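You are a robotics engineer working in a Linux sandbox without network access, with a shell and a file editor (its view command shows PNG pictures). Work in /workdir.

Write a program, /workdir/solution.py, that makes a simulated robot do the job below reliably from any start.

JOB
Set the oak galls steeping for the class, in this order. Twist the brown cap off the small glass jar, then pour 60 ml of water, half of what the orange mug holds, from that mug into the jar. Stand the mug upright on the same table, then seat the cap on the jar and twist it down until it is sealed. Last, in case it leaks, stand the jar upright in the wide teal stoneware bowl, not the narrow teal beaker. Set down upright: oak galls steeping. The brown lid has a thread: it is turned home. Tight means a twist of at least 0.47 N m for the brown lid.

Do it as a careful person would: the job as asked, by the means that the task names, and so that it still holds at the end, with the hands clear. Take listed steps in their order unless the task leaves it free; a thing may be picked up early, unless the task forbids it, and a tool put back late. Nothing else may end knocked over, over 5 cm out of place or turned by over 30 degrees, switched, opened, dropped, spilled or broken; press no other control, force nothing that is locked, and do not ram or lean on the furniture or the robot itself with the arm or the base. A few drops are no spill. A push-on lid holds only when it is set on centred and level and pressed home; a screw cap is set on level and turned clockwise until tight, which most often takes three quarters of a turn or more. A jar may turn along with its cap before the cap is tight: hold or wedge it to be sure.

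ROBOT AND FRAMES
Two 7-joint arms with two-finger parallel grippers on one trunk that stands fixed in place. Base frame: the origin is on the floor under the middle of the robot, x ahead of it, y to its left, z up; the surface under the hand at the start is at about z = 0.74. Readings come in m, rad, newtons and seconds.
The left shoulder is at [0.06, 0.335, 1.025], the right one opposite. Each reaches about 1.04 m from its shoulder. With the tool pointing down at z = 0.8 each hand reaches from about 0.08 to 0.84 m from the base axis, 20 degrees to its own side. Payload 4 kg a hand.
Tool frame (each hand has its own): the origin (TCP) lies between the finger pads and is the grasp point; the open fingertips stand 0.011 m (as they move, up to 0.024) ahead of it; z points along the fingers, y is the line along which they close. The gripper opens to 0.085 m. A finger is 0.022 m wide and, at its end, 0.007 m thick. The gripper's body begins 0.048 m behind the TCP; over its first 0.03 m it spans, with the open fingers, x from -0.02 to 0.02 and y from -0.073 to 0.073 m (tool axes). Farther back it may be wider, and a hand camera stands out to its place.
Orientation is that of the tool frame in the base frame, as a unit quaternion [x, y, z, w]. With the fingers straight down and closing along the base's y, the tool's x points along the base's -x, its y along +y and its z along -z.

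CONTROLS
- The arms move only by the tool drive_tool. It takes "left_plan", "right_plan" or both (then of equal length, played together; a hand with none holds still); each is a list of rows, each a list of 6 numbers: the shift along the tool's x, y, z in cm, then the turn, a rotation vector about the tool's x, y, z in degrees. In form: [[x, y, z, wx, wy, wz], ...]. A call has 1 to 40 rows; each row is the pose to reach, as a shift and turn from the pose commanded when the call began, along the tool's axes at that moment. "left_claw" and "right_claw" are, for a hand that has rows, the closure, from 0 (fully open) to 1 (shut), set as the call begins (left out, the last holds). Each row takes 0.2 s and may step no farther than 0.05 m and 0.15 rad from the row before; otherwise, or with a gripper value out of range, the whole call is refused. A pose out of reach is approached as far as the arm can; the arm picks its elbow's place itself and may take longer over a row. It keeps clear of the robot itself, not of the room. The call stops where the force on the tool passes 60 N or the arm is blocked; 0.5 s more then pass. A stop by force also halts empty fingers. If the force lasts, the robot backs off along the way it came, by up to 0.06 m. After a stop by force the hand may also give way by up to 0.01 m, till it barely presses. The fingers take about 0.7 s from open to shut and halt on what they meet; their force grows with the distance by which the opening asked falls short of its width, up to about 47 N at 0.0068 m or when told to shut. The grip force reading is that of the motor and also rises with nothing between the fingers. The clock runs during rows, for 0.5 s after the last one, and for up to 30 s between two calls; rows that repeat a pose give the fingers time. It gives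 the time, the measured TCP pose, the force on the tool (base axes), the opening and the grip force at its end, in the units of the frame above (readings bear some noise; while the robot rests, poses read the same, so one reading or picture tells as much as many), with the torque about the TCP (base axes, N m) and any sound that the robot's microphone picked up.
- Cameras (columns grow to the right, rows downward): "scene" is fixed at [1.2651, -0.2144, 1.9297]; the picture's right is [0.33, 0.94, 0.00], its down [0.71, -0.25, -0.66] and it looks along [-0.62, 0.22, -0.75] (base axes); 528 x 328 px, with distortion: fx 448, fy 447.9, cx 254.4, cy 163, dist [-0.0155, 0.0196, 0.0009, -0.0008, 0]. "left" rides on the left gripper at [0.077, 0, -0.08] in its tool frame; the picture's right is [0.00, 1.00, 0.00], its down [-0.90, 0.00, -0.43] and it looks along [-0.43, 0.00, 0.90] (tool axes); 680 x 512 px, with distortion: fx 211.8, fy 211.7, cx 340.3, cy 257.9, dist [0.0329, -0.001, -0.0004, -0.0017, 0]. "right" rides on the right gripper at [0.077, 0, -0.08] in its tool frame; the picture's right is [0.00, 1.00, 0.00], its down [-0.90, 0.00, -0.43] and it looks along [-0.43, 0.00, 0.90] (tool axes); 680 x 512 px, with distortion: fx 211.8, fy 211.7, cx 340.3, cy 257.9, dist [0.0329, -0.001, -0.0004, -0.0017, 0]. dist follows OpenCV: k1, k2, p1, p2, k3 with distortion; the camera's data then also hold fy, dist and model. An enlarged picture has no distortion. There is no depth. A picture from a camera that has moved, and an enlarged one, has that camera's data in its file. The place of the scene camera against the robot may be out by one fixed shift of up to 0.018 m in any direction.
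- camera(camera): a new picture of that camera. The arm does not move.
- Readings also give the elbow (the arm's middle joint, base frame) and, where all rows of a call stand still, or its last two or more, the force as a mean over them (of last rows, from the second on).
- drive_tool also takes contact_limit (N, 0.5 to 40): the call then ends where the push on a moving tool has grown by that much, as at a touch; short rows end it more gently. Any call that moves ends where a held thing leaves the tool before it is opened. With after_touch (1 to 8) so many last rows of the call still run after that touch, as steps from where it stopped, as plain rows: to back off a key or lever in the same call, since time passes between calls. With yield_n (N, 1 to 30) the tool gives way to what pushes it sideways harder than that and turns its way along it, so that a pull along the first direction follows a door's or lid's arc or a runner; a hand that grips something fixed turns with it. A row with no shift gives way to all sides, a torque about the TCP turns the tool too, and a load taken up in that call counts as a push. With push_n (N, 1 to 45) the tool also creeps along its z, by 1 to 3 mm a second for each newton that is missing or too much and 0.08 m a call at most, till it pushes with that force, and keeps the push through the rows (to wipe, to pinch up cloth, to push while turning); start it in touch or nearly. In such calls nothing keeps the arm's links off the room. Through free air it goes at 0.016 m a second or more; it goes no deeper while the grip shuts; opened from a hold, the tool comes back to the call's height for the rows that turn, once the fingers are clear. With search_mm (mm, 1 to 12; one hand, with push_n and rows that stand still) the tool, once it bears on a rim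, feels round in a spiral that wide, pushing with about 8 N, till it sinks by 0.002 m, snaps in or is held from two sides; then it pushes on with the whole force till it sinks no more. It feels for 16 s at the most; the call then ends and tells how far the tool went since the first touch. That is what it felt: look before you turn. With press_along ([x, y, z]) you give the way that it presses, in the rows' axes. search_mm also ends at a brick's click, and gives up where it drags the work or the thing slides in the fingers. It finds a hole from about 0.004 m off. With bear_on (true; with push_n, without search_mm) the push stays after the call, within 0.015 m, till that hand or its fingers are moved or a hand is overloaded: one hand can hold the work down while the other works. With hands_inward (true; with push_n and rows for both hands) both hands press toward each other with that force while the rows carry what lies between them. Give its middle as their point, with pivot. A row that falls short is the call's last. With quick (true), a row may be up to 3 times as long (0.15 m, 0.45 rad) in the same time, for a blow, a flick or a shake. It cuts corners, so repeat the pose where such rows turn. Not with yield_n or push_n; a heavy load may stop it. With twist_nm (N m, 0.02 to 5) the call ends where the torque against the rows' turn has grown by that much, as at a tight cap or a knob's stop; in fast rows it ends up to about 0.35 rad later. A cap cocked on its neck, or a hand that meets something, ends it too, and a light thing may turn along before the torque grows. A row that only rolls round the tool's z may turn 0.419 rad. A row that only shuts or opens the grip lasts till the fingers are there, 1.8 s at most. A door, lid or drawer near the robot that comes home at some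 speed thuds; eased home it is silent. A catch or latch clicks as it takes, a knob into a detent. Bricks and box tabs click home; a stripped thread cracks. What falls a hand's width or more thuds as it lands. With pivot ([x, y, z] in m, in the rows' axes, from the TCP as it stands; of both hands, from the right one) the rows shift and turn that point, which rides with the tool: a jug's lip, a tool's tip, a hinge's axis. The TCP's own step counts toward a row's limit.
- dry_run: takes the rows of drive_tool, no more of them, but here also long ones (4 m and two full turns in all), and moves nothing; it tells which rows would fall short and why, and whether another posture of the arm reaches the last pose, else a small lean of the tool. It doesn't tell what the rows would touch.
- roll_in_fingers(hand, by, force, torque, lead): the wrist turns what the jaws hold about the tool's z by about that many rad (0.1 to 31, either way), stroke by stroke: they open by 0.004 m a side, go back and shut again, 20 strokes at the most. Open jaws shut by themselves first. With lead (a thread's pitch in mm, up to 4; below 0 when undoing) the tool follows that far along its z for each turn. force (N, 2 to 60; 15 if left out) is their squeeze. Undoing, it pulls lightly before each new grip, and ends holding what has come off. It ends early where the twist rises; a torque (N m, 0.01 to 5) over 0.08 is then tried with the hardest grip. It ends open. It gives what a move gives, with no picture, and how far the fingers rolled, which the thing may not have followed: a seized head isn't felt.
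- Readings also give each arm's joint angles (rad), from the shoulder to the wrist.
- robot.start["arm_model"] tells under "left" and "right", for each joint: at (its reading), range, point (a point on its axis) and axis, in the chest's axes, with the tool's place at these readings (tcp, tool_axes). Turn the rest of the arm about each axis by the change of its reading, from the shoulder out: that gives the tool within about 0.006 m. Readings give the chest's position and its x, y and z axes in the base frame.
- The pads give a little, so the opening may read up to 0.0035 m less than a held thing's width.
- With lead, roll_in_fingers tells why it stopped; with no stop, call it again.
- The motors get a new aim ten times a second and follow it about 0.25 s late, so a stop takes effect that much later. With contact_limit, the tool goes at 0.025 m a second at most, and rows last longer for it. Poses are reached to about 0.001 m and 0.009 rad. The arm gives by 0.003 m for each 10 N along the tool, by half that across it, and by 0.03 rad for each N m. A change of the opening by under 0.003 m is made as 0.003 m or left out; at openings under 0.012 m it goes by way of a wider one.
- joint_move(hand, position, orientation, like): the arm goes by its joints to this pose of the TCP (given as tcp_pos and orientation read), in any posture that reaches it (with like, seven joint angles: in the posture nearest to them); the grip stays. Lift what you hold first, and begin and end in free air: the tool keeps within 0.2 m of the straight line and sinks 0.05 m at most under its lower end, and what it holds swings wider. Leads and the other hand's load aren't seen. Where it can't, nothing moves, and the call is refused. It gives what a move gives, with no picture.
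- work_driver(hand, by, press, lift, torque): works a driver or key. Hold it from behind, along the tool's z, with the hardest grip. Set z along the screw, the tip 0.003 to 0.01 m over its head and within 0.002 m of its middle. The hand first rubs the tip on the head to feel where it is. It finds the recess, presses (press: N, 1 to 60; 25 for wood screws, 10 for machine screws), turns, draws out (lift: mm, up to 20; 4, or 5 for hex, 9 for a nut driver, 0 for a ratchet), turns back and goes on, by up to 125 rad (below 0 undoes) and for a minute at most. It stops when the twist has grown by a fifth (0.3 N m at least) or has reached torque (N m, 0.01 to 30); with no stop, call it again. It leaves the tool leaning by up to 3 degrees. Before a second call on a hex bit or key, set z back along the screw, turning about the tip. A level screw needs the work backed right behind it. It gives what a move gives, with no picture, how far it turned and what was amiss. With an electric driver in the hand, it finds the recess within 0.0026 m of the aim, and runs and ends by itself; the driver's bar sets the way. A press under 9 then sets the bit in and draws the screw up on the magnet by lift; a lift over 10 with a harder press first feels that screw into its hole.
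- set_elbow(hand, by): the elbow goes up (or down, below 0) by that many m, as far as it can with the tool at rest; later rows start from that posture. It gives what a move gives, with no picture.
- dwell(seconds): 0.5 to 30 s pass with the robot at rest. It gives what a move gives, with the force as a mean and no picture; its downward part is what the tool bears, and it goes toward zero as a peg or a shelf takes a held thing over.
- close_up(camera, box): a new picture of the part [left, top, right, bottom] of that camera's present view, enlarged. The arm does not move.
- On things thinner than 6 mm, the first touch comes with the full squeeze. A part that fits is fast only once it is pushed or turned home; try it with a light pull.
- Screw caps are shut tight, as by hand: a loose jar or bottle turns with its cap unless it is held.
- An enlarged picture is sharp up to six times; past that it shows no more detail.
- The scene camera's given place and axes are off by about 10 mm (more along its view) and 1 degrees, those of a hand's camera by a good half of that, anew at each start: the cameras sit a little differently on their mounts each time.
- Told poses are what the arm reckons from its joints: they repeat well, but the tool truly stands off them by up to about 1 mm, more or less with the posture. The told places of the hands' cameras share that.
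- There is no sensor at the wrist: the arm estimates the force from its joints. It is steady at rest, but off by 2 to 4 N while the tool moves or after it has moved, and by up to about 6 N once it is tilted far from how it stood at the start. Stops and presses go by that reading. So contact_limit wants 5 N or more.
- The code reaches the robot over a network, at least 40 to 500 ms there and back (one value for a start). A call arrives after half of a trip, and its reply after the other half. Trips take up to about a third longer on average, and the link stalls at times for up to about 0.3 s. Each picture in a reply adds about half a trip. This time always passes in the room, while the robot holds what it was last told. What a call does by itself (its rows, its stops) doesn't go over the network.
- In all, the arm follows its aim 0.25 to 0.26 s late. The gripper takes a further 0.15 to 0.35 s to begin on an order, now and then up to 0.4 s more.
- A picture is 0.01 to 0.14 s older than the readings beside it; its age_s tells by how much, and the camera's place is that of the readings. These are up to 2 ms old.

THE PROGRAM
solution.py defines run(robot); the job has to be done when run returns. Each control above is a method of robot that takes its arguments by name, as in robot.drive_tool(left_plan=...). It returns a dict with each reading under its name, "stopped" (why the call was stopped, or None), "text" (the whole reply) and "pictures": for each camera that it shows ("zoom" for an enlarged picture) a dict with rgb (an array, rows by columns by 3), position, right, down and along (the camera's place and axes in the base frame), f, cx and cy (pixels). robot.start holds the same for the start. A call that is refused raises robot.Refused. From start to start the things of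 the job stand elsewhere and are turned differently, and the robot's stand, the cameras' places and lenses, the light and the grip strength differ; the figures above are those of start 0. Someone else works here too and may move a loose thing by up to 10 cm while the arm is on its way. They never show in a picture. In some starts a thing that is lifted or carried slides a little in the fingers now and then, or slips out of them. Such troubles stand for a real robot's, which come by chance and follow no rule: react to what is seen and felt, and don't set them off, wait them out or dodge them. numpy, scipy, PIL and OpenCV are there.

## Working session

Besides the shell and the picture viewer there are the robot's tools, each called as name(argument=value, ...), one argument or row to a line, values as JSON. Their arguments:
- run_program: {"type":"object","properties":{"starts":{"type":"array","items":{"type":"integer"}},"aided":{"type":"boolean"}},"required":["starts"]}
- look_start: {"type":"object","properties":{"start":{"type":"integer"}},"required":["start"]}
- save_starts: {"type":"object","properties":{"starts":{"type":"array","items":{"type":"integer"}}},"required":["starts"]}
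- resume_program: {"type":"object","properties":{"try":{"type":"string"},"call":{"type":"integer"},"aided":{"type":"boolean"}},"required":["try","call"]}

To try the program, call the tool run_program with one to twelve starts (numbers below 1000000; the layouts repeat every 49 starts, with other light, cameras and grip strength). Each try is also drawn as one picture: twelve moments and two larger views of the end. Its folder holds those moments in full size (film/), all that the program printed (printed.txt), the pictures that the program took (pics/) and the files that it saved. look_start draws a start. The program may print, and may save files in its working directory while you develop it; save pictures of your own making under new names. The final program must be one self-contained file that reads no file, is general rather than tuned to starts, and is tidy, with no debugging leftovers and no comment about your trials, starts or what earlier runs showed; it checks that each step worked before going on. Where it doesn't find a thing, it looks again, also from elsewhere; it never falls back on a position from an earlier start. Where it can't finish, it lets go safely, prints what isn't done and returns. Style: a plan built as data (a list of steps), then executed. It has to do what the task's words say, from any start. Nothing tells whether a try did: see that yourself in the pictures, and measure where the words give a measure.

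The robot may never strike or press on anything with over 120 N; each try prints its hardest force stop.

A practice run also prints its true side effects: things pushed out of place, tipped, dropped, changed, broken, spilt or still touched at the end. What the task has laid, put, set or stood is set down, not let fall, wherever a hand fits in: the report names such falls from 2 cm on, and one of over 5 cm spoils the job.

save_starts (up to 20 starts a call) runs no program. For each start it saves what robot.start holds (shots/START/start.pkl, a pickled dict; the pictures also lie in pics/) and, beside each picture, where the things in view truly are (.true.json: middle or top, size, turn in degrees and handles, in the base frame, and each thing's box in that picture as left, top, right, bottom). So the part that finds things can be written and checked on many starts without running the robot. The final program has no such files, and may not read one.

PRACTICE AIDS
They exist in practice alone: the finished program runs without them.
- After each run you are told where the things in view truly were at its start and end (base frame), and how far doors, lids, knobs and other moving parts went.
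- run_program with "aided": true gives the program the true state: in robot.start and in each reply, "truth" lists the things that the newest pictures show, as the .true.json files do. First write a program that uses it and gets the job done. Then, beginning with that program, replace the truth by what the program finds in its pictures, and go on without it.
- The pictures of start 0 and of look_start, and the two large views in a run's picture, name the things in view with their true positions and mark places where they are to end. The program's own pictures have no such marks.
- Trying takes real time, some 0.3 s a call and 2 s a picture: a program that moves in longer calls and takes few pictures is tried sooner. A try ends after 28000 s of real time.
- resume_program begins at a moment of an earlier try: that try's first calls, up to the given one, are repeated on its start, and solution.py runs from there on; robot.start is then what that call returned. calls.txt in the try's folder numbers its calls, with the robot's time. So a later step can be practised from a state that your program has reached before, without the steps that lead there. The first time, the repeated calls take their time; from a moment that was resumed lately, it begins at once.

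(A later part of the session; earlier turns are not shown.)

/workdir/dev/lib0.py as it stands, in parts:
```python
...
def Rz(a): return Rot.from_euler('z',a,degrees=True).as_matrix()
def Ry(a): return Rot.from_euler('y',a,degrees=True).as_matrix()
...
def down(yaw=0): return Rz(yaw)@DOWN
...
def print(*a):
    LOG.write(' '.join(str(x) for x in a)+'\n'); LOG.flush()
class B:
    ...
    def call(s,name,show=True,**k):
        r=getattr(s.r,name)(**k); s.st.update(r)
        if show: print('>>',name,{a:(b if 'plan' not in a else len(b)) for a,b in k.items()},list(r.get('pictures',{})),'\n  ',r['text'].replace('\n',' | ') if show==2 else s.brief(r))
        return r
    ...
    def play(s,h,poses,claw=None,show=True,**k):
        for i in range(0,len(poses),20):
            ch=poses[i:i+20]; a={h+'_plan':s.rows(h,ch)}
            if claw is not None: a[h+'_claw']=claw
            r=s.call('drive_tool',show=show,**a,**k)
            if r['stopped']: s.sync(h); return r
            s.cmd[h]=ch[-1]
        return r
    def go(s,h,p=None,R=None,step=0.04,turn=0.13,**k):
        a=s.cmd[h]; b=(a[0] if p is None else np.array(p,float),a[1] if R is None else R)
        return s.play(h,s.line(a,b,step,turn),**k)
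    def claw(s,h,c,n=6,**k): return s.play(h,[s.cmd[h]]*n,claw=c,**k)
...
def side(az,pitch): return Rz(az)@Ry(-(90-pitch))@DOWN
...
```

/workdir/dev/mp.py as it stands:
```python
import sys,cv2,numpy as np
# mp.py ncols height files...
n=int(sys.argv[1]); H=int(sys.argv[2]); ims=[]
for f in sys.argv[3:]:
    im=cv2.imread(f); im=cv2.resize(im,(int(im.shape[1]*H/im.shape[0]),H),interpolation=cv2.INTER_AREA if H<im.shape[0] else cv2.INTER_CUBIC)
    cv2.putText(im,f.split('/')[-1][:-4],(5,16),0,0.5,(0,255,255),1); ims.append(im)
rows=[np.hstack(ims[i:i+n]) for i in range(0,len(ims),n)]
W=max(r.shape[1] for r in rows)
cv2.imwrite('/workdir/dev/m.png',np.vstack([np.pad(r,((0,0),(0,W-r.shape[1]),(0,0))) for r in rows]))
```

run_program(
  starts=[2,6,10,28,0,9,13,14,15,18,19,21],
  aided=true,
)

```text
start 2: the program ran to its end; ended at 81 s after 38 calls; force stops 0; side effects: mug tipped; spilled 119 ml or g; something was spilt; picture: runs/013_start2/film.png
truly, at the start (base frame, m): oak gall jar middle [0.389, -0.165, 0.789], turned 134.0 degrees; mug middle [0.381, 0.256, 0.787], turned -63.0 degrees; stoneware bowl middle [0.468, -0.372, 0.786], turned -127.0 degrees; brown lid middle [0.389, -0.165, 0.834], turned 134.0 degrees; yarn ball middle [0.66, 0.192, 0.78], turned -120.0 degrees
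truly, at the end (base frame, m): oak gall jar middle [0.389, -0.165, 0.789], turned 134.0 degrees; mug middle [0.462, 0.255, 0.771], turned -77.0 degrees; stoneware bowl middle [0.468, -0.372, 0.786], turned -127.0 degrees; yarn ball middle [0.325, 0.43, 0.78], turned -100.0 degrees; yarn ball middle [0.66, 0.192, 0.78], turned -120.0 degrees; yarn ball middle [0.727, 0.307, 0.78], turned 160.0 degrees; yarn ball middle [0.688, 0.437, 0.78], turned 180.0 degrees; brown lid middle [0.389, -0.165, 0.834], turned 134.0 degrees; yarn ball middle [0.591, 0.542, 0.78], turned 160.0 degrees; yarn ball middle [0.812, 0.191, 0.78], turned 130.0 degrees; yarn ball middle [0.78, 0.086, 0.78], turned 160.0 degrees; yarn ball middle [0.391, 0.645, 0.78], turned 135.0 degrees; yarn ball middle [0.83, 0.384, 0.78], turned -170.0 degrees; yarn ball middle [0.515, 0.66, 0.78], turned 145.0 degrees

start 6: the program ran to its end; ended at 101 s after 45 calls; force stops 0; side effects: none; picture: runs/013_start6/film.png
truly, at the start (base frame, m): oak gall jar middle [0.372, -0.067, 0.789], turned -70.0 degrees; mug middle [0.353, 0.228, 0.787], turned -167.0 degrees; stoneware bowl middle [0.383, -0.254, 0.786], turned 12.0 degrees; brown lid middle [0.372, -0.067, 0.834], turned -70.0 degrees
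truly, at the end (base frame, m): oak gall jar middle [0.372, -0.067, 0.789], turned -70.0 degrees; mug middle [0.356, 0.229, 0.787], turned -167.0 degrees; stoneware bowl middle [0.383, -0.254, 0.786], turned 12.0 degrees; yarn ball middle [0.61, 0.343, 0.78], turned -120.0 degrees; brown lid middle [0.372, -0.067, 0.834], turned -70.0 degrees; yarn ball middle [0.729, 0.236, 0.78], turned 160.0 degrees; yarn ball middle [0.275, 0.58, 0.78], turned -100.0 degrees; yarn ball middle [0.677, 0.457, 0.78], turned 160.0 degrees; yarn ball middle [0.762, 0.341, 0.78], turned 130.0 degrees; yarn ball middle [0.772, 0.13, 0.78], turned -180.0 degrees

start 10: the program ran to its end; ended at 95 s after 45 calls; force stops 0; side effects: none; picture: runs/013_start10/film.png
truly, at the start (base frame, m): oak gall jar middle [0.486, -0.125, 0.789], turned 114.0 degrees; mug middle [0.36, 0.045, 0.787], turned -161.0 degrees; stoneware bowl middle [0.434, -0.27, 0.786], turned 81.0 degrees; brown lid middle [0.486, -0.125, 0.834], turned 114.0 degrees
truly, at the end (base frame, m): oak gall jar middle [0.486, -0.125, 0.789], turned 114.0 degrees; mug middle [0.364, 0.047, 0.787], turned -161.0 degrees; far class table top [0.8, 0.225, 0.74], turned 180.0 degrees; stoneware bowl middle [0.434, -0.27, 0.786], turned 81.0 degrees; brown lid middle [0.486, -0.125, 0.834], turned 114.0 degrees; yarn ball middle [0.61, 0.242, 0.78], turned -120.0 degrees; yarn ball middle [0.73, 0.136, 0.78], turned 160.0 degrees; yarn ball middle [0.772, 0.03, 0.78], turned 180.0 degrees; yarn ball middle [0.677, 0.357, 0.78], turned 160.0 degrees; yarn ball middle [0.762, 0.241, 0.78], turned 130.0 degrees

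start 28: the program ran to its end; ended at 112 s after 45 calls; force stops 0; side effects: none; picture: runs/013_start28/film.png
truly, at the start (base frame, m): oak gall jar middle [0.389, 0.017, 0.789], turned -146.0 degrees; mug middle [0.423, 0.325, 0.787], turned -61.0 degrees; stoneware bowl middle [0.428, -0.202, 0.786], turned -178.0 degrees; brown lid middle [0.389, 0.017, 0.834], turned -146.0 degrees; yarn ball middle [0.61, 0.242, 0.78], turned -120.0 degrees
truly, at the end (base frame, m): oak gall jar middle [0.389, 0.017, 0.789], turned -146.0 degrees; mug middle [0.422, 0.327, 0.787], turned -61.0 degrees; stoneware bowl middle [0.428, -0.202, 0.786], turned -178.0 degrees; yarn ball middle [0.275, 0.48, 0.78], turned -100.0 degrees; yarn ball middle [0.61, 0.242, 0.78], turned -120.0 degrees; yarn ball middle [0.677, 0.357, 0.78], turned 160.0 degrees; yarn ball middle [0.638, 0.487, 0.78], turned 180.0 degrees; yarn ball middle [0.541, 0.592, 0.78], turned 160.0 degrees; brown lid middle [0.389, 0.017, 0.834], turned -146.0 degrees; yarn ball middle [0.341, 0.695, 0.78], turned 135.0 degrees; yarn ball middle [0.762, 0.241, 0.78], turned 130.0 degrees; yarn ball middle [0.465, 0.71, 0.78], turned 145.0 degrees; yarn ball middle [0.78, 0.434, 0.78], turned -170.0 degrees; yarn ball middle [0.73, 0.136, 0.78], turned 160.0 degrees; yarn ball middle [0.689, 0.616, 0.78], turned 180.0 degrees; yarn ball middle [0.621, 0.704, 0.78], turned -150.0 degrees

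start 0: the program ran to its end; ended at 101 s after 45 calls; force stops 0; side effects: none; picture: runs/013_start0/film.png
truly, at the start (base frame, m): oak gall jar middle [0.309, -0.022, 0.789], turned -60.0 degrees; mug middle [0.402, 0.128, 0.787], turned 113.0 degrees; far class table top [0.85, 0.225, 0.74], turned 180.0 degrees; stoneware bowl middle [0.525, -0.185, 0.786], turned -90.0 degrees; brown lid middle [0.309, -0.022, 0.834], turned -60.0 degrees
truly, at the end (base frame, m): oak gall jar middle [0.309, -0.022, 0.789], turned -60.0 degrees; mug middle [0.403, 0.128, 0.787], turned 113.0 degrees; far class table top [0.85, 0.225, 0.74], turned 180.0 degrees; stoneware bowl middle [0.525, -0.185, 0.786], turned -90.0 degrees; brown lid middle [0.309, -0.022, 0.834], turned -60.0 degrees; yarn ball middle [0.66, 0.242, 0.78], turned -120.0 degrees; yarn ball middle [0.78, 0.136, 0.78], turned 160.0 degrees; yarn ball middle [0.325, 0.48, 0.78], turned -100.0 degrees; yarn ball middle [0.727, 0.357, 0.78], turned 160.0 degrees; yarn ball middle [0.822, 0.03, 0.78], turned 180.0 degrees; yarn ball middle [0.812, 0.241, 0.78], turned 130.0 degrees

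start 9: the program ran to its end; ended at 104 s after 45 calls; force stops 0; side effects: none; picture: runs/013_start9/film.png
truly, at the start (base frame, m): oak gall jar middle [0.44, -0.204, 0.789], turned -150.0 degrees; mug middle [0.336, -0.03, 0.787], turned -71.0 degrees; far class table top [0.8, 0.175, 0.74], turned 180.0 degrees; stoneware bowl middle [0.528, -0.355, 0.786], turned 21.0 degrees; brown lid middle [0.44, -0.204, 0.834], turned -150.0 degrees; yarn ball middle [0.61, 0.192, 0.78], turned -120.0 degrees
truly, at the end (base frame, m): oak gall jar middle [0.44, -0.204, 0.789], turned -150.0 degrees; mug middle [0.336, -0.029, 0.787], turned -71.0 degrees; far class table top [0.8, 0.175, 0.74], turned 180.0 degrees; stoneware bowl middle [0.528, -0.355, 0.786], turned 21.0 degrees; brown lid middle [0.44, -0.204, 0.834], turned -150.0 degrees; yarn ball middle [0.61, 0.192, 0.78], turned -120.0 degrees; yarn ball middle [0.73, 0.086, 0.78], turned 160.0 degrees

start 13: the program ran to its end; ended at 99 s after 46 calls; force stops 0; side effects: none; picture: runs/013_start13/film.png
truly, at the start (base frame, m): oak gall jar middle [0.488, -0.078, 0.789], turned -142.0 degrees; mug middle [0.353, 0.095, 0.787], turned -26.0 degrees; stoneware bowl middle [0.579, -0.353, 0.786], turned 125.0 degrees; brown lid middle [0.488, -0.078, 0.834], turned -142.0 degrees; yarn ball middle [0.61, 0.192, 0.78], turned -120.0 degrees; yarn ball middle [0.677, 0.307, 0.78], turned 160.0 degrees; yarn ball middle [0.73, 0.086, 0.78], turned 160.0 degrees; yarn ball middle [0.275, 0.43, 0.78], turned -100.0 degrees
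truly, at the end (base frame, m): oak gall jar middle [0.488, -0.078, 0.789], turned -142.0 degrees; mug middle [0.353, 0.094, 0.787], turned -26.0 degrees; stoneware bowl middle [0.579, -0.353, 0.786], turned 125.0 degrees; brown lid middle [0.488, -0.078, 0.834], turned -142.0 degrees; yarn ball middle [0.61, 0.192, 0.78], turned -120.0 degrees; yarn ball middle [0.275, 0.43, 0.78], turned -100.0 degrees; yarn ball middle [0.73, 0.086, 0.78], turned 160.0 degrees; yarn ball middle [0.677, 0.307, 0.78], turned 160.0 degrees

start 14: the program ran to its end; ended at 106 s after 45 calls; force stops 0; side effects: none; picture: runs/013_start14/film.png
truly, at the start (base frame, m): oak gall jar middle [0.431, -0.117, 0.789], turned 166.0 degrees; mug middle [0.331, 0.215, 0.787], turned -91.0 degrees; stoneware bowl middle [0.602, -0.295, 0.786], turned -117.0 degrees; brown lid middle [0.431, -0.117, 0.834], turned 166.0 degrees; yarn ball middle [0.66, 0.192, 0.78], turned -120.0 degrees
truly, at the end (base frame, m): oak gall jar middle [0.431, -0.117, 0.789], turned 166.0 degrees; mug middle [0.325, 0.216, 0.787], turned -91.0 degrees; stoneware bowl middle [0.602, -0.295, 0.786], turned -117.0 degrees; yarn ball middle [0.325, 0.43, 0.78], turned -100.0 degrees; brown lid middle [0.431, -0.117, 0.834], turned 166.0 degrees; yarn ball middle [0.66, 0.192, 0.78], turned -120.0 degrees; yarn ball middle [0.591, 0.542, 0.78], turned 160.0 degrees; yarn ball middle [0.727, 0.307, 0.78], turned 160.0 degrees; yarn ball middle [0.688, 0.437, 0.78], turned 180.0 degrees

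start 15: the program ran to its end; ended at 97 s after 45 calls; force stops 0; side effects: none; picture: runs/013_start15/film.png
truly, at the start (base frame, m): oak gall jar middle [0.471, -0.109, 0.789], turned 50.0 degrees; mug middle [0.287, 0.079, 0.787], turned 180.0 degrees; stoneware bowl middle [0.445, -0.27, 0.786], turned 6.0 degrees; brown lid middle [0.471, -0.109, 0.834], turned 50.0 degrees; yarn ball middle [0.61, 0.242, 0.78], turned -120.0 degrees
truly, at the end (base frame, m): oak gall jar middle [0.471, -0.109, 0.789], turned 50.0 degrees; mug middle [0.29, 0.08, 0.787], turned -180.0 degrees; stoneware bowl middle [0.445, -0.27, 0.786], turned 6.0 degrees; brown lid middle [0.471, -0.109, 0.834], turned 50.0 degrees; yarn ball middle [0.61, 0.242, 0.78], turned -120.0 degrees; yarn ball middle [0.275, 0.48, 0.78], turned -100.0 degrees; yarn ball middle [0.73, 0.136, 0.78], turned 160.0 degrees

start 18: the program ran to its end; ended at 111 s after 45 calls; force stops 0; side effects: none; picture: runs/013_start18/film.png
truly, at the start (base frame, m): oak gall jar middle [0.285, -0.039, 0.789], turned -65.0 degrees; mug middle [0.436, 0.123, 0.787], turned 162.0 degrees; stoneware bowl middle [0.402, -0.282, 0.786], turned -17.0 degrees; brown lid middle [0.285, -0.039, 0.834], turned -65.0 degrees; yarn ball middle [0.61, 0.292, 0.78], turned -120.0 degrees
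truly, at the end (base frame, m): oak gall jar middle [0.285, -0.039, 0.789], turned -65.0 degrees; mug middle [0.436, 0.122, 0.787], turned 162.0 degrees; stoneware bowl middle [0.402, -0.282, 0.786], turned -17.0 degrees; brown lid middle [0.285, -0.039, 0.834], turned -65.0 degrees; yarn ball middle [0.61, 0.292, 0.78], turned -120.0 degrees; yarn ball middle [0.73, 0.186, 0.78], turned 160.0 degrees; yarn ball middle [0.772, 0.08, 0.78], turned 180.0 degrees; yarn ball middle [0.762, 0.291, 0.78], turned 130.0 degrees; yarn ball middle [0.677, 0.407, 0.78], turned 160.0 degrees

start 19: the program ran to its end; ended at 106 s after 46 calls; force stops 0; side effects: none; picture: runs/013_start19/film.png
truly, at the start (base frame, m): oak gall jar middle [0.451, -0.093, 0.789], turned 67.0 degrees; mug middle [0.304, 0.182, 0.787], turned 154.0 degrees; stoneware bowl middle [0.705, -0.4, 0.786], turned -137.0 degrees; brown lid middle [0.451, -0.093, 0.834], turned 67.0 degrees
truly, at the end (base frame, m): oak gall jar middle [0.451, -0.093, 0.789], turned 67.0 degrees; mug middle [0.307, 0.18, 0.787], turned 154.0 degrees; stoneware bowl middle [0.705, -0.4, 0.786], turned -137.0 degrees; yarn ball middle [0.275, 0.43, 0.78], turned -100.0 degrees; brown lid middle [0.451, -0.093, 0.834], turned 67.0 degrees; yarn ball middle [0.61, 0.192, 0.78], turned -120.0 degrees; yarn ball middle [0.677, 0.307, 0.78], turned 160.0 degrees; yarn ball middle [0.638, 0.437, 0.78], turned 180.0 degrees; yarn ball middle [0.73, 0.086, 0.78], turned 160.0 degrees

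start 21: the program ran to its end; ended at 109 s after 45 calls; force stops 0; side effects: none; picture: runs/013_start21/film.png
truly, at the start (base frame, m): oak gall jar middle [0.487, -0.124, 0.789], turned -125.0 degrees; mug middle [0.328, 0.311, 0.787], turned -81.0 degrees; stoneware bowl middle [0.337, -0.153, 0.786], turned 172.0 degrees; brown lid middle [0.487, -0.124, 0.834], turned -125.0 degrees; yarn ball middle [0.61, 0.242, 0.78], turned -120.0 degrees; yarn ball middle [0.73, 0.136, 0.78], turned 160.0 degrees; yarn ball middle [0.677, 0.357, 0.78], turned 160.0 degrees
truly, at the end (base frame, m): oak gall jar middle [0.487, -0.124, 0.789], turned -125.0 degrees; mug middle [0.334, 0.314, 0.787], turned -81.0 degrees; stoneware bowl middle [0.337, -0.153, 0.786], turned 172.0 degrees; yarn ball middle [0.275, 0.48, 0.78], turned -100.0 degrees; yarn ball middle [0.61, 0.242, 0.78], turned -120.0 degrees; yarn ball middle [0.541, 0.592, 0.78], turned 160.0 degrees; brown lid middle [0.487, -0.124, 0.834], turned -125.0 degrees; yarn ball middle [0.638, 0.487, 0.78], turned 180.0 degrees; yarn ball middle [0.677, 0.357, 0.78], turned 160.0 degrees; yarn ball middle [0.341, 0.695, 0.78], turned 135.0 degrees; yarn ball middle [0.465, 0.71, 0.78], turned 145.0 degrees
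```

```bash
cd /workdir; for d in runs/013_*; do echo $d; grep -v 'slide -\?0.00[01] ' $d/log.txt | cut -c1-200; done
```

```text
runs/013_start0
runs/013_start10
4 t 69.5 g 38.2 up z 0.9103 slide 0.007 0.0772 39.2 None
runs/013_start13
runs/013_start14
runs/013_start15
runs/013_start18
runs/013_start19
runs/013_start2
3 t 57.0 g 47.7 up z 0.9104 slide 0.003 0.0771 47.7 None
4 t 71.9 g 47.6 up z 0.9061 slide 0.106 0.0666 0.0 stopped in row 10 (left hand): the held thing left the tool;
moved [ 0.00232245 -0.01492259  0.        ]
hit
runs/013_start21
runs/013_start28
3 t 66.5 g 38.6 up z 0.9101 slide 0.003 0.0771 39.0 None
runs/013_start6
runs/013_start9
```

```bash
cd /workdir; cat dev/e4.py; for s in 2 6 10 28; do echo == $s; cut -c1-150 runs/007_start$s/printed.txt | head -40; done; cat runs/013_start2/log.txt
```

```text
def run(robot):
    b=B(robot); last={}
    def tr(n): return [t for t in b.st['truth'] if n in t['name']][0]
    def log(tag,h,n,r):
        t=tr(n); p,R=b.meas(h)
        mv=''
        for k in ('jar','mug','bowl'):
            c=[x for x in b.st['truth'] if k in x['name']]
            if c:
                c=np.array(c[0]['centre'])
                if k in last and np.linalg.norm(c-last[k])>0.004 and (k!=n or not tag.startswith('c')): mv+=f' MOVED {k} {last[k]}->{c}'
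                last[k]=c
        print(tag,h[0],b.st['time'],p.round(3),'rel',(R.T@(np.array(t['centre'])-p)*1000).round(0),t['yaw'],t['tilt'],b.st[h+'_grip_width'],b.st[h+'_finger_force'],r['stopped'],mv,[ (k,v) for k,v in r.items() if 'sound' in k or 'micro' in k or 'heard' in k])
    for h,n,z in (('right','jar',0.846),('left','mug',0.812)):
        yaw=0
        if n=='mug':
            yaw=(tr(n)['yaw']+40)%180-40
        for zz in (1.02,0.96,0.92,0.885):
            for _ in range(2):
                c=np.array(tr(n)['centre']); r=b.go(h,[c[0],c[1],zz],down(yaw),show=0); log('a',h,n,r)
                if np.linalg.norm(c-tr(n)['centre'])<0.004: break
        r=b.go(h,[c[0],c[1],z],step=0.01,contact_limit=8,show=0); log('d',h,n,r)
        r=b.claw(h,1,show=0); log('g',h,n,r)
        for dx,dz in ((0,0.02),(-0.02,0.03),(0.02,0.03),(0,0.06),(-0.02,0.11),(0.02,0.11),(-0.02,0.11),(0.02,0.11),(-0.02,0.11),(0.02,0.11),(0,0.06),(0,0.02)):
            r=b.go(h,[c[0]+dx,c[1],z+dz],step=0.01,show=0); log('c',h,n,r)
            if r['stopped']: print(r['text'][-400:]); break
        r=b.go(h,[c[0],c[1],z-0.002],step=0.005,contact_limit=6,show=0); log('cs',h,n,r)
        b.claw(h,0,show=0); r=b.go(h,[c[0],c[1],1.05],show=0); log('u',h,n,r)
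        if h=='right': b.go(h,[0.35,-0.3,1.08],show=0)
== 2
a r 1.4 [ 0.389 -0.166  1.02 ] rel [ -0.   2. 231.] 134.0 0 0.0851 0.1 None  []
a r 2.3 [ 0.389 -0.165  0.96 ] rel [ -0.   0. 171.] 134.0 0 0.0851 0.0 None  []
a r 3.1 [ 0.389 -0.164  0.92 ] rel [ -0.  -1. 131.] 134.0 0 0.0851 0.0 None  []
a r 3.9 [ 0.389 -0.165  0.885] rel [-0.  0. 96.] 134.0 0 0.0851 0.2 None  []
d r 6.0 [ 0.389 -0.165  0.846] rel [ 0. -0. 57.] 134.0 0 0.0851 0.1 None  []
g r 8.4 [ 0.389 -0.165  0.846] rel [ 0.  0. 57.] 134.0 0 0.0589 47.4 None  []
c r 9.5 [ 0.389 -0.165  0.866] rel [-0. -0. 57.] 134.0 0 0.0589 47.0 None  []
c r 10.7 [ 0.369 -0.165  0.876] rel [-0.  0. 57.] 134.0 0 0.0589 47.1 None  []
c r 12.2 [ 0.409 -0.164  0.876] rel [ 0. -1. 57.] 134.0 0 0.0589 47.7 None  []
c r 13.6 [ 0.389 -0.166  0.906] rel [ 0. -0. 57.] 134.0 0 0.0589 47.5 None  []
c r 15.4 [ 0.369 -0.165  0.956] rel [ 0. -1. 57.] 134.0 0 0.0589 47.3 None  []
c r 16.9 [ 0.409 -0.165  0.955] rel [ 0.  0. 57.] 134.0 0 0.0589 47.4 None  []
c r 18.5 [ 0.369 -0.165  0.956] rel [-0.  0. 57.] 134.0 0 0.0589 47.7 None  []
c r 20.1 [ 0.409 -0.165  0.955] rel [ 0. -0. 56.] 134.0 0 0.0589 47.3 None  []
c r 21.6 [ 0.37  -0.165  0.956] rel [-0.  0. 57.] 134.0 0 0.0589 47.7 None  []
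c r 23.2 [ 0.41  -0.165  0.956] rel [-1. -0. 57.] 134.0 0 0.0589 47.7 None  []
c r 24.9 [ 0.389 -0.165  0.906] rel [ 0.  0. 57.] 134.0 0 0.0589 47.1 None  []
c r 26.3 [ 0.389 -0.164  0.865] rel [-0.  0. 57.] 134.0 0 0.0589 47.8 None  []
cs r 28.1 [ 0.389 -0.165  0.846] rel [ 0. -0. 57.] 134.0 0 0.0589 47.1 stopped in row 5 (right hand): the force on the tool changed by as much as was 
u r 32.0 [ 0.388 -0.166  1.05 ] rel [ -1.   1. 261.] 134.0 0 0.0851 0.0 None  []
a l 37.2 [0.381 0.256 1.02 ] rel [ -1.   0. 233.] -63.0 0 0.0851 0.1 None  []
a l 38.2 [0.382 0.256 0.96 ] rel [ -0.   0. 173.] -63.0 0 0.0851 0.1 None  []
a l 38.9 [0.381 0.256 0.92 ] rel [ -1.  -0. 133.] -63.0 0 0.0851 0.1 None  []
a l 39.7 [0.381 0.256 0.884] rel [ 0. -0. 97.] -63.0 0 0.0851 0.1 None  []
d l 43.1 [0.381 0.256 0.812] rel [ 0.  0. 25.] -63.0 0 0.0851 0.1 None  []
g l 45.3 [0.381 0.256 0.812] rel [ 0.  0. 25.] -63.0 0 0.0771 47.6 None  []
c l 46.5 [0.381 0.256 0.832] rel [ 0. -0. 24.] -63.0 0 0.0771 47.1 None  []
c l 47.6 [0.36  0.256 0.842] rel [ 1. -0. 24.] -63.0 0 0.0771 47.2 None  []
c l 49.2 [0.401 0.256 0.842] rel [ 0. -1. 25.] -63.0 0 0.0771 47.7 None  []
c l 50.5 [0.381 0.256 0.872] rel [ 1.  0. 25.] -63.0 0 0.0771 47.0 None  []
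c l 52.3 [0.361 0.256 0.922] rel [ 0. -0. 24.] -63.0 0 0.0771 47.7 None  []
c l 53.9 [0.401 0.256 0.922] rel [ 1.  0. 25.] -63.0 0 0.0771 47.9 None  []
c l 55.4 [0.361 0.256 0.922] rel [ 1.  1. 25.] -63.0 0 0.0771 47.7 None  []
c l 57.0 [0.402 0.256 0.922] rel [ 0. -0. 25.] -63.0 0 0.0771 47.2 None  []
c l 58.5 [0.361 0.256 0.922] rel [ 0. -0. 24.] -63.0 0 0.0771 47.4 None  []
c l 60.1 [0.402 0.256 0.922] rel [ 0. -0. 25.] -63.0 0 0.0771 47.4 None  []
c l 61.9 [0.381 0.256 0.872] rel [ 1.  0. 25.] -63.0 0 0.0771 47.4 None  []
c l 63.4 [0.381 0.256 0.832] rel [ 1. -0. 24.] -63.0 0 0.0771 47.2 None  []
cs l 65.3 [0.382 0.256 0.812] rel [ 1. -0. 24.] -63.0 0 0.0771 47.8 stopped in row 5 (left hand): the force on the tool changed by as much as was aske
u l 69.2 [0.38  0.256 1.05 ] rel [  1.  -2. 263.] -63.0 0 0.0851 0.0 None  []
== 6
a r 1.6 [ 0.371 -0.066  1.02 ] rel [ -1.  -1. 231.] -70.0 0 0.0853 0.0 None  []
a r 2.6 [ 0.372 -0.067  0.959] rel [ -1.  -0. 170.] -70.0 0 0.0853 0.1 None  []
a r 3.4 [ 0.372 -0.067  0.92 ] rel [  0.  -0. 131.] -70.0 0 0.0853 0.0 None  []
a r 4.2 [ 0.372 -0.066  0.885] rel [-0. -1. 96.] -70.0 0 0.0853 0.1 None  []
d r 6.4 [ 0.372 -0.067  0.846] rel [-0.  0. 57.] -70.0 0 0.0853 0.0 None  []
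g r 8.8 [ 0.371 -0.067  0.847] rel [-0. -0. 58.] -70.0 0 0.0593 44.8 None  []
c r 10.0 [ 0.372 -0.067  0.866] rel [ 0.  0. 57.] -70.0 0 0.0593 44.5 None  []
c r 11.3 [ 0.352 -0.067  0.876] rel [-0.  0. 57.] -70.0 0 0.0593 44.4 None  []
c r 12.9 [ 0.392 -0.067  0.876] rel [-0. -0. 58.] -70.0 0 0.0593 44.0 None  []
c r 14.4 [ 0.372 -0.067  0.906] rel [ 0. -0. 58.] -70.0 0 0.0593 44.4 None  []
c r 16.3 [ 0.352 -0.067  0.956] rel [-1. -0. 57.] -70.0 0 0.0593 44.6 None  []
c r 17.9 [ 0.392 -0.067  0.956] rel [-1. -0. 58.] -70.0 0 0.0593 44.3 None  []
c r 19.5 [ 0.352 -0.067  0.956] rel [-1. -0. 57.] -70.0 0 0.0593 44.7 None  []
c r 21.1 [ 0.392 -0.067  0.956] rel [-1.  0. 57.] -70.0 0 0.0593 44.5 None  []
c r 22.8 [ 0.352 -0.068  0.956] rel [-0.  0. 57.] -70.0 0 0.0593 44.6 None  []
c r 24.4 [ 0.392 -0.067  0.956] rel [ 0.  0. 58.] -70.0 0 0.0593 44.7 None  []
c r 26.2 [ 0.371 -0.067  0.906] rel [-1.  0. 57.] -70.0 0 0.0593 44.3 None  []
c r 27.6 [ 0.371 -0.067  0.866] rel [-1.  0. 58.] -70.0 0 0.0593 44.2 None  []
cs r 29.5 [ 0.372 -0.068  0.846] rel [-1. -0. 57.] -70.0 0 0.0593 44.7 stopped in row 5 (right hand): the force on the tool changed by as much as was 
u r 33.8 [ 0.372 -0.066  1.05 ] rel [ -1.  -3. 261.] -70.0 0 0.0848 0.1 None  []
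a l 37.8 [0.353 0.228 1.02 ] rel [ -0.   1. 233.] -167.0 0 0.0853 0.2 None  []
a l 38.8 [0.353 0.228 0.96 ] rel [ -0.   1. 173.] -167.0 0 0.0853 0.0 None  []
a l 39.7 [0.352 0.227 0.92 ] rel [ -1.   1. 133.] -167.0 0 0.0853 0.1 None  []
a l 40.6 [0.352 0.228 0.885] rel [-1.  0. 98.] -167.0 0 0.0853 0.1 None  []
d l 44.1 [0.352 0.228 0.812] rel [-1.  0. 25.] -167.0 0 0.0853 0.0 None  []
g l 46.5 [0.352 0.228 0.812] rel [-1. -0. 25.] -167.0 0 0.0772 44.5 None  []
c l 48.5 [0.353 0.228 0.832] rel [ 1.  0. 41.] -167.0 0 0.0775 45.0 None  []
c l 50.5 [0.333 0.228 0.842] rel [ 1.  1. 41.] -167.0 0 0.0775 45.0 None  []
c l 52.1 [0.373 0.228 0.842] rel [ 1.  0. 42.] -167.0 0 0.0775 44.4 None  []
c l 53.5 [0.353 0.228 0.872] rel [ 1. -1. 42.] -167.0 0 0.0775 44.5 None  []
c l 55.4 [0.333 0.228 0.922] rel [ 1. -0. 41.] -167.0 0 0.0775 44.8 None  []
c l 57.0 [0.373 0.228 0.922] rel [ 1.  0. 42.] -167.0 0 0.0775 44.9 None  []
c l 58.6 [0.333 0.228 0.922] rel [ 1.  0. 41.] -167.0 0 0.0775 44.9 None  []
c l 60.2 [0.372 0.228 0.922] rel [ 1.  1. 46.] -167.0 2 0.0775 45.0 None  []
c l 61.8 [0.333 0.228 0.922] rel [ 2. -0. 46.] -167.0 1 0.0775 44.7 None  []
c l 63.5 [0.372 0.228 0.921] rel [ 1. -0. 46.] -167.0 1 0.0775 44.9 None  []
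c l 65.3 [0.352 0.227 0.872] rel [ 1.  0. 46.] -167.0 1 0.0775 44.8 None  []
c l 66.9 [0.352 0.227 0.834] rel [ 1. -0. 46.] -167.0 1 0.0775 44.6 None  []
cs l 67.9 [0.352 0.227 0.834] rel [ 0.  0. 46.] -167.0 1 0.0775 44.3 stopped in row 2 (left hand): the force on the tool changed by as much as was ask
u l 72.0 [0.354 0.229 1.05 ] rel [  3.  -0. 263.] -167.0 0 0.0853 0.1 None  []
== 10
a r 1.8 [ 0.486 -0.124  1.02 ] rel [ -0.  -1. 231.] 114.0 0 0.0852 0.0 None  []
a r 2.7 [ 0.486 -0.125  0.96 ] rel [ -1.   1. 171.] 114.0 0 0.0852 0.1 None  []
a r 3.5 [ 0.486 -0.125  0.919] rel [ -0.  -0. 130.] 114.0 0 0.0852 0.0 None  []
a r 4.4 [ 0.486 -0.124  0.884] rel [-1. -0. 95.] 114.0 0 0.0852 0.2 None  []
d r 6.5 [ 0.486 -0.125  0.846] rel [-0.  0. 57.] 114.0 0 0.0852 0.1 None  []
g r 8.9 [ 0.486 -0.125  0.846] rel [-0.  1. 57.] 114.0 0 0.0592 38.5 None  []
c r 10.0 [ 0.486 -0.124  0.866] rel [-0.  1. 57.] 114.0 0 0.0592 38.8 None  []
c r 11.2 [ 0.466 -0.126  0.876] rel [-1. -0. 57.] 114.0 0 0.0592 39.0 None  []
c r 12.8 [ 0.506 -0.125  0.875] rel [ 0.  0. 57.] 114.0 0 0.0592 38.0 None  []
c r 14.1 [ 0.486 -0.125  0.906] rel [-0.  0. 57.] 114.0 0 0.0592 38.5 None  []
c r 15.9 [ 0.466 -0.125  0.956] rel [ 0.  0. 57.] 114.0 0 0.0592 38.5 None  []
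c r 17.4 [ 0.506 -0.125  0.955] rel [-0.  0. 57.] 114.0 0 0.0592 39.0 None  []
c r 19.0 [ 0.466 -0.125  0.956] rel [-0.  0. 57.] 114.0 0 0.0592 38.6 None  []
c r 20.6 [ 0.506 -0.126  0.955] rel [-0.  1. 57.] 114.0 0 0.0592 38.9 None  []
c r 22.1 [ 0.466 -0.126  0.956] rel [ 0. -0. 57.] 114.0 0 0.0592 38.7 None  []
c r 23.7 [ 0.506 -0.125  0.956] rel [ 0.  0. 58.] 114.0 0 0.0592 38.4 None  []
c r 25.5 [ 0.486 -0.125  0.905] rel [-1.  0. 57.] 114.0 0 0.0592 38.6 None  []
c r 26.8 [ 0.486 -0.125  0.866] rel [-0.  0. 57.] 114.0 0 0.0592 38.1 None  []
cs r 28.7 [ 0.486 -0.126  0.846] rel [-1. -0. 57.] 114.0 0 0.0592 38.0 stopped in row 5 (right hand): the force on the tool changed by as much as was 
u r 32.7 [ 0.485 -0.124  1.051] rel [ -2.   0. 262.] 114.0 0 0.0852 0.1 None  []
a l 35.8 [0.36  0.045 1.02 ] rel [ -0.  -1. 233.] -161.0 0 0.0852 0.0 None  []
a l 36.8 [0.36  0.045 0.96 ] rel [ -0.  -1. 173.] -161.0 0 0.0852 0.1 None  []
a l 37.6 [0.36  0.046 0.92 ] rel [  1.  -1. 133.] -161.0 0 0.0852 0.0 None  []
a l 38.3 [0.36  0.045 0.885] rel [ 1. -0. 98.] -161.0 0 0.0852 0.0 None  []
d l 42.0 [0.36  0.045 0.812] rel [-0. -0. 25.] -161.0 0 0.0852 0.0 None  []
g l 44.1 [0.36  0.045 0.812] rel [-0.  0. 26.] -161.0 0 0.0772 38.2 None  []
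c l 45.4 [0.36  0.046 0.833] rel [ 4.  1. 45.] -163.0 0 0.0776 15.4 None  []
c l 46.6 [0.34  0.045 0.842] rel [ 5.  1. 45.] -163.0 0 0.0776 38.8 None  []
c l 48.2 [0.38  0.046 0.842] rel [ 4.  0. 45.] -163.0 0 0.0776 39.1 None  []
c l 49.5 [0.36  0.045 0.872] rel [ 5.  0. 46.] -163.0 0 0.0776 38.9 None  []
c l 51.3 [0.34  0.046 0.922] rel [ 5.  1. 45.] -163.0 0 0.0776 38.4 None  []
c l 52.8 [0.38  0.046 0.922] rel [ 5.  1. 46.] -163.0 0 0.0776 38.8 None  []
c l 54.4 [0.34  0.046 0.922] rel [ 5.  0. 49.] -162.0 1 0.0776 39.5 None  []
c l 56.0 [0.38  0.045 0.922] rel [ 5.  0. 48.] -162.0 1 0.0776 38.6 None  []
c l 57.5 [0.34  0.045 0.922] rel [ 5.  0. 49.] -162.0 1 0.0776 38.5 None  []
c l 59.1 [0.38  0.045 0.922] rel [ 6.  0. 49.] -162.0 1 0.0776 38.6 None  []
c l 60.9 [0.36  0.046 0.871] rel [ 5. -0. 48.] -162.0 1 0.0776 38.2 None  []
c l 62.4 [0.36  0.045 0.836] rel [ 5.  0. 48.] -162.0 0 0.0776 38.8 None  []
cs l 63.4 [0.36  0.045 0.836] rel [ 5.  0. 48.] -162.0 0 0.0776 38.2 stopped in row 2 (left hand): the force on the tool changed by as much as was ask
u l 67.5 [0.362 0.046 1.051] rel [  7.   2. 264.] -162.0 0 0.0852 0.2 None  []
== 28
a r 1.9 [0.389 0.018 1.02 ] rel [ -0.   0. 231.] -146.0 0 0.0851 0.1 None  []
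a r 3.1 [0.389 0.017 0.96 ] rel [  0.  -0. 171.] -146.0 0 0.0851 0.1 None  []
a r 4.1 [0.389 0.017 0.92 ] rel [ -0.  -0. 132.] -146.0 0 0.0851 0.1 None  []
a r 5.1 [0.389 0.018 0.885] rel [-0. -0. 96.] -146.0 0 0.0851 0.1 None  []
d r 7.5 [0.389 0.017 0.846] rel [ 0. -0. 57.] -146.0 0 0.0851 0.1 None  []
g r 10.1 [0.389 0.017 0.846] rel [ 0.  0. 57.] -146.0 0 0.0592 38.8 None  []
c r 11.4 [0.389 0.018 0.866] rel [ 1.  0. 57.] -146.0 0 0.0592 38.7 None  []
c r 12.9 [0.37  0.017 0.876] rel [ 1. -0. 57.] -146.0 0 0.0592 38.8 None  []
c r 14.7 [0.409 0.017 0.876] rel [ 0.  0. 57.] -146.0 0 0.0592 38.2 None  []
c r 16.3 [0.389 0.017 0.906] rel [ 0. -0. 57.] -146.0 0 0.0592 38.7 None  []
c r 18.4 [0.369 0.018 0.956] rel [ 1.  1. 57.] -146.0 0 0.0592 38.8 None  []
c r 20.2 [0.409 0.016 0.956] rel [ 1.  1. 57.] -146.0 0 0.0592 38.8 None  []
c r 22.0 [0.369 0.017 0.956] rel [ 0.  0. 57.] -146.0 0 0.0592 38.3 None  []
c r 23.9 [0.409 0.017 0.955] rel [ 0.  0. 57.] -146.0 0 0.0592 38.8 None  []
c r 25.7 [0.369 0.017 0.956] rel [ 0.  0. 57.] -146.0 0 0.0592 38.4 None  []
c r 27.5 [0.41  0.017 0.956] rel [ 0. -0. 57.] -146.0 0 0.0592 38.7 None  []
c r 29.4 [0.389 0.018 0.906] rel [ 1.  1. 57.] -146.0 0 0.0592 38.4 None  []
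c r 31.1 [0.389 0.017 0.866] rel [ 0.  1. 57.] -146.0 0 0.0592 38.5 None  []
cs r 32.9 [0.389 0.017 0.846] rel [ 0. -0. 57.] -146.0 0 0.0592 38.7 None  []
u r 37.8 [0.389 0.016 1.051] rel [ -0.   1. 262.] -146.0 0 0.0851 0.1 None  []
a l 44.6 [0.423 0.325 1.019] rel [  1.  -1. 232.] -61.0 0 0.0851 0.1 None  []
a l 45.8 [0.423 0.325 0.96 ] rel [  1.  -0. 173.] -61.0 0 0.0851 0.1 None  []
a l 46.8 [0.423 0.325 0.92 ] rel [  1.   0. 132.] -61.0 0 0.0851 0.0 None  []
a l 47.8 [0.423 0.325 0.885] rel [ 1. -0. 98.] -61.0 0 0.0851 0.0 None  []
d l 51.5 [0.423 0.325 0.812] rel [ 0. -0. 25.] -61.0 0 0.0851 0.1 None  []
g l 54.1 [0.423 0.325 0.812] rel [ 0.  0. 25.] -61.0 0 0.0771 38.7 None  []
c l 55.5 [0.423 0.325 0.832] rel [ 0. -0. 24.] -61.0 0 0.0771 38.3 None  []
c l 56.9 [0.403 0.325 0.842] rel [-1.  0. 25.] -61.0 0 0.0771 38.6 None  []
c l 58.7 [0.443 0.325 0.842] rel [ 0. -0. 25.] -61.0 0 0.0771 38.0 None  []
c l 60.2 [0.422 0.325 0.872] rel [-1. -0. 25.] -61.0 0 0.0771 38.8 None  []
c l 62.3 [0.403 0.325 0.922] rel [ 1. -0. 29.] -61.0 1 0.0771 38.7 None  []
c l 64.1 [0.443 0.325 0.922] rel [ 0. -0. 30.] -61.0 1 0.0771 38.4 None  []
c l 66.1 [0.403 0.325 0.922] rel [ 0. -0. 37.] -60.0 2 0.0771 38.8 None  []
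c l 67.9 [0.443 0.325 0.921] rel [ 0.  0. 36.] -60.0 2 0.0771 38.5 None  []
c l 69.7 [0.403 0.326 0.922] rel [ 1.  1. 36.] -60.0 2 0.0771 39.0 None  []
c l 71.7 [0.443 0.325 0.922] rel [ 0. -0. 37.] -60.0 2 0.0771 39.1 None  []
c l 73.7 [0.423 0.325 0.872] rel [ 1. -0. 37.] -60.0 2 0.0771 38.5 None  []
c l 75.5 [0.423 0.325 0.832] rel [ 0.  0. 36.] -60.0 2 0.0771 39.1 None  []
cs l 77.1 [0.423 0.325 0.826] rel [ 1. -0. 36.] -60.0 2 0.0771 38.7 stopped in row 4 (left hand): the force on the tool changed by as much as was aske
u l 81.7 [0.422 0.327 1.05 ] rel [  2.   1. 264.] -60.0 0 0.0851 0.0 None  []
0 t 11.1 g 47.5 up z 0.9097 slide -0.000 0.0771 47.8 None
1 t 26.4 g 48.0 up z 0.9099 slide -0.000 0.0771 48.0 None
2 t 42.0 g 47.8 up z 0.9105 slide 0.000 0.0771 47.6 None
3 t 57.0 g 47.7 up z 0.9104 slide 0.003 0.0771 47.7 None
4 t 71.9 g 47.6 up z 0.9061 slide 0.106 0.0666 0.0 stopped in row 10 (left hand): the held thing left the tool;
moved [ 0.00232245 -0.01492259  0.        ]
hit
```

```bash
cd /workdir; cat > dev/e9.py <<'EOF'
def run(robot):
    b=B(robot)
    b.call('camera',camera='left',show=0)
    def tr(n): return [t for t in b.st['truth'] if n in t['name']][0]
    def mug(): t=tr('mug'); return np.array(t['centre'])-0.019*Rz(t['yaw'])[:,0]
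    M=mug()*[1,1,0]; J=np.array([0.392,-0.102,0])
    b.go('right',J+[0.0,-0.10,1.0],down(0),show=0)
    b.go('right',J+[-0.12,-0.12,0.90],down(0)@Ry(0),show=0)
    for k in range(3):
        M=mug()*[1,1,0]
        b.go('left',M+[0,0,0.87],down(270),show=0,claw=0)
        b.go("left",M+[0,0,0.81],step=0.02,contact_limit=8,show=0)
        b.claw('left',0.22,show=0)
        b.go('left',M+[0,0,0.87],step=0.01,show=0); s=b.st['left_tcp_pos'][2]-mug()[2]-0.023; print(s,b.st['left_grip_width'])
        if s<0.003: break
        if b.st['left_grip_width']>0.073: b.go('left',M+[0,0,0.805+s],step=0.004,contact_limit=6); b.claw('left',0,show=0)
    b.go('right',[0.30,-0.33,1.0],show=0)
    b.go('left',[0.392,0.1,0.98],step=0.02,show=0)
    print(b.st['left_tcp_pos'],mug(),tr('mug'))
EOF
cat dev/lib0.py dev/e9.py > solution.py
```

```text
(no output)
```

resume_program(
  try="009_start2",
  call=53,
  aided=true,
)

```text
start 2: the program ran to its end; ended at 130 s after 21 calls; force stops 0; side effects: spilled 4 ml or g; mug is still touched; something was spilt; picture: runs/014_start2/film.png
truly, at the start (base frame, m): oak gall jar middle [0.389, -0.165, 0.789], turned 134.0 degrees; mug middle [0.381, 0.256, 0.787], turned -63.0 degrees; stoneware bowl middle [0.468, -0.372, 0.786], turned -127.0 degrees; brown lid middle [0.389, -0.165, 0.834], turned 134.0 degrees; yarn ball middle [0.66, 0.192, 0.78], turned -120.0 degrees
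truly, at the end (base frame, m): oak gall jar middle [0.392, -0.102, 0.789], turned 135.0 degrees; mug middle [0.4, 0.082, 0.957], turned -65.0 degrees; stoneware bowl middle [0.468, -0.372, 0.786], turned -127.0 degrees; brown lid middle [0.301, -0.248, 0.747], turned 73.0 degrees; yarn ball middle [0.66, 0.192, 0.78], turned -120.0 degrees; yarn ball middle [0.325, 0.43, 0.78], turned -100.0 degrees; yarn ball middle [0.78, 0.086, 0.78], turned 160.0 degrees; yarn ball middle [0.727, 0.307, 0.78], turned 160.0 degrees
```

```bash
cd /workdir; cut -c1-230 runs/014_start2/log.txt; tail -3 runs/014_start2/calls.txt
```

```text
0.04789999999999996 0.0768
>> drive_tool {'left_plan': 5, 'contact_limit': 6} [] 
   l:[0.3728, 0.2721, 0.8698] F[-0.3, -1.3, 0.7] M[0.25, 0.0, 0.01] w0.0669 g0.1 r:[0.2724, -0.2229, 0.8998] F[-0.4, -0.5, -0.2] M[0.02, -0.08, -0.08] w0.0771 g0.0 t105.3 stop=stopped in row 1 (left hand): the held thing left the 
0.05729999999999993 0.0771
>> drive_tool {'left_plan': 2, 'contact_limit': 6} [] 
   l:[0.3761, 0.2738, 0.8724] F[-0.3, -0.9, -0.5] M[0.29, 0.09, -0.03] w0.0666 g0.0 r:[0.2724, -0.2229, 0.8998] F[-0.5, 0.2, 0.2] M[-0.08, -0.11, -0.05] w0.0771 g0.1 t115.9 stop=stopped in row 1 (left hand): the held thing left th
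-0.001399999999999936 0.0771
[0.3923, 0.0998, 0.9789] [0.39197025 0.09921985 0.957     ] {'name': 'mug', 'centre': [0.4, 0.082, 0.957], 'size': [0.116, 0.078, 0.095], 'yaw': -65.0, 'tilt': 0, 'foot_top_z': [0.909, 1.005], 'handles': [[0.423, 0.033, 0.965]]}
72 125.9 s drive_tool
73 127.3 s drive_tool
74 130.0 s drive_tool
```

```bash
cd /workdir; cat > dev/e10.py <<'EOF'
def over(az,pitch): return side(az,pitch)@Rz(180)
def run(robot):
    b=B(robot); h='left'
    def tr(n): return [t for t in b.st['truth'] if n in t['name']][0]
    def mug(): t=tr('mug'); return np.array(t['centre'])-0.019*Rz(t['yaw'])[:,0]
    def look(X,half=0.06):
        p=b.call('camera',camera='left',show=0)['pictures']['left']
        d=np.array(X)-p['position']; z=d@p['along']; u=p['cx']+p['f']*(d@p['right'])/z; v=p['cy']+p['f']*(d@p['down'])/z; w=p['f']*half/z
        b.call('close_up',camera='left',box=[int(u-w*1.33),int(v-w),int(u+w*1.33),int(v+w)],show=0)
    b.go('right',[0.35,-0.40,1.1],show=0)
    M=mug()*[1,1,0]; hd=tr('mug')['yaw']; az=(hd+90) if hd>90 or hd<-90 else hd-90
    az=(az+180)%360-180
    print(M,hd,az)
    H=M+0.055*Rz(hd)[:,0]
    b.go(h,H+[0,0.1,1.0],down(az+180),show=0)
    R=over(az,10)
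    b.go(h,H+[0,0,0.90]-0.10*R[:,2],R)
    print(b.st['left_joint angles'])
    R=over(az,0)
    b.go(h,H+[0,0,0.80]-0.10*R[:,2],R); b.play(h,[b.cmd[h]]*3)
    look(H+[0,0,0.79],0.065)
    b.go(h,H+[0,0,0.80]-0.04*R[:,2],R); b.play(h,[b.cmd[h]]*3)
    look(H+[0,0,0.79],0.065)
    b.go(h,H+[0,0,0.80]-0.20*R[:,2],R); b.play(h,[b.cmd[h]]*3)
    look(H+[0,0,0.79],0.065)
    print(b.st['left_joint angles'])
EOF
cat dev/lib0.py dev/e10.py > solution.py
```

```text
(no output)
```

run_program(
  starts=[10],
  aided=true,
)

```text
start 10: the program ran to its end; ended at 20 s after 15 calls; force stops 0; side effects: none; picture: runs/015_start10/film.png
truly, at the start (base frame, m): oak gall jar middle [0.486, -0.125, 0.789], turned 114.0 degrees; mug middle [0.36, 0.045, 0.787], turned -161.0 degrees; stoneware bowl middle [0.434, -0.27, 0.786], turned 81.0 degrees; brown lid middle [0.486, -0.125, 0.834], turned 114.0 degrees
truly, at the end (base frame, m): oak gall jar middle [0.486, -0.125, 0.789], turned 114.0 degrees; mug middle [0.36, 0.045, 0.787], turned -161.0 degrees; stoneware bowl middle [0.434, -0.27, 0.786], turned 81.0 degrees; yarn ball middle [0.275, 0.48, 0.78], turned -100.0 degrees; brown lid middle [0.486, -0.125, 0.834], turned 114.0 degrees; yarn ball middle [0.61, 0.242, 0.78], turned -120.0 degrees
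```

```bash
cd /workdir; cut -c1-230 runs/015_start10/log.txt; ls runs/015_start10/pics/*.png; python3 dev/mp.py 3 440 $(ls runs/015_start10/pics/*.png | tail -6)
```

```text
[0.37796485 0.05118579 0.        ] -161.0 -71.0
>> drive_tool {'left_plan': 11} [] 
   l:[0.3093, 0.1294, 0.9566] F[1.5, 0.0, 1.0] M[0.25, 0.04, -0.22] w0.0852 g0.0 r:[0.35, -0.3997, 1.1] F[0.3, 0.9, 1.1] M[-0.17, 0.18, -0.17] w0.0852 g0.1 t7.9 stop=None
[0.347, -0.003, 0.323, 2.536, -1.204, 0.728, 2.206]
>> drive_tool {'left_plan': 3} [] 
   l:[0.3094, 0.1295, 0.9558] F[0.8, -0.4, 2.0] M[0.35, 0.12, -0.03] w0.0852 g0.1 r:[0.35, -0.3997, 1.1] F[0.0, 1.1, 1.1] M[-0.2, 0.14, -0.17] w0.0852 g0.1 t9.4 stop=None
>> drive_tool {'left_plan': 3} [] 
   l:[0.3094, 0.1295, 0.9559] F[0.8, -0.4, 2.0] M[0.34, 0.12, -0.04] w0.0852 g0.0 r:[0.35, -0.3997, 1.1] F[0.0, 1.0, 1.3] M[-0.19, 0.14, -0.17] w0.0852 g0.1 t10.5 stop=None
>> drive_tool {'left_plan': 2} [] 
   l:[0.3239, 0.0913, 0.9116] F[0.6, 0.7, -0.8] M[-0.27, -0.09, -0.19] w0.0852 g0.0 r:[0.35, -0.3997, 1.1] F[0.2, 1.3, 1.5] M[-0.21, 0.09, -0.06] w0.0852 g0.0 t14.3 stop=None
>> drive_tool {'left_plan': 3} [] 
   l:[0.3239, 0.0914, 0.9117] F[0.6, 0.8, -0.9] M[-0.27, -0.1, -0.19] w0.0852 g0.1 r:[0.35, -0.3997, 1.1] F[0.1, 1.3, 1.5] M[-0.21, 0.08, -0.06] w0.0852 g0.0 t15.6 stop=None
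>> drive_tool {'left_plan': 4} [] 
   l:[0.2874, 0.1922, 1.0302] F[2.3, 0.4, -2.0] M[-0.16, -0.17, -0.31] w0.0852 g0.0 r:[0.3501, -0.3995, 1.0997] F[0.0, 1.6, 1.2] M[-0.11, 0.03, -0.04] w0.0852 g0.0 t18.6 stop=None
>> drive_tool {'left_plan': 3} [] 
   l:[0.2877, 0.192, 1.0305] F[2.2, 0.4, -2.0] M[-0.16, -0.17, -0.3] w0.0852 g0.1 r:[0.3501, -0.3995, 1.0997] F[0.0, 1.6, 1.0] M[-0.09, 0.02, -0.04] w0.0852 g0.0 t19.8 stop=None
[-2.162, 0.421, -2.162, 2.356, -0.469, 0.826, 1.531]
runs/015_start10/pics/000_left.png
runs/015_start10/pics/000_right.png
runs/015_start10/pics/000_scene.png
runs/015_start10/pics/007_left.png
runs/015_start10/pics/008_zoom.png
runs/015_start10/pics/012_left.png
runs/015_start10/pics/013_zoom.png
runs/015_start10/pics/017_left.png
runs/015_start10/pics/018_zoom.png
```

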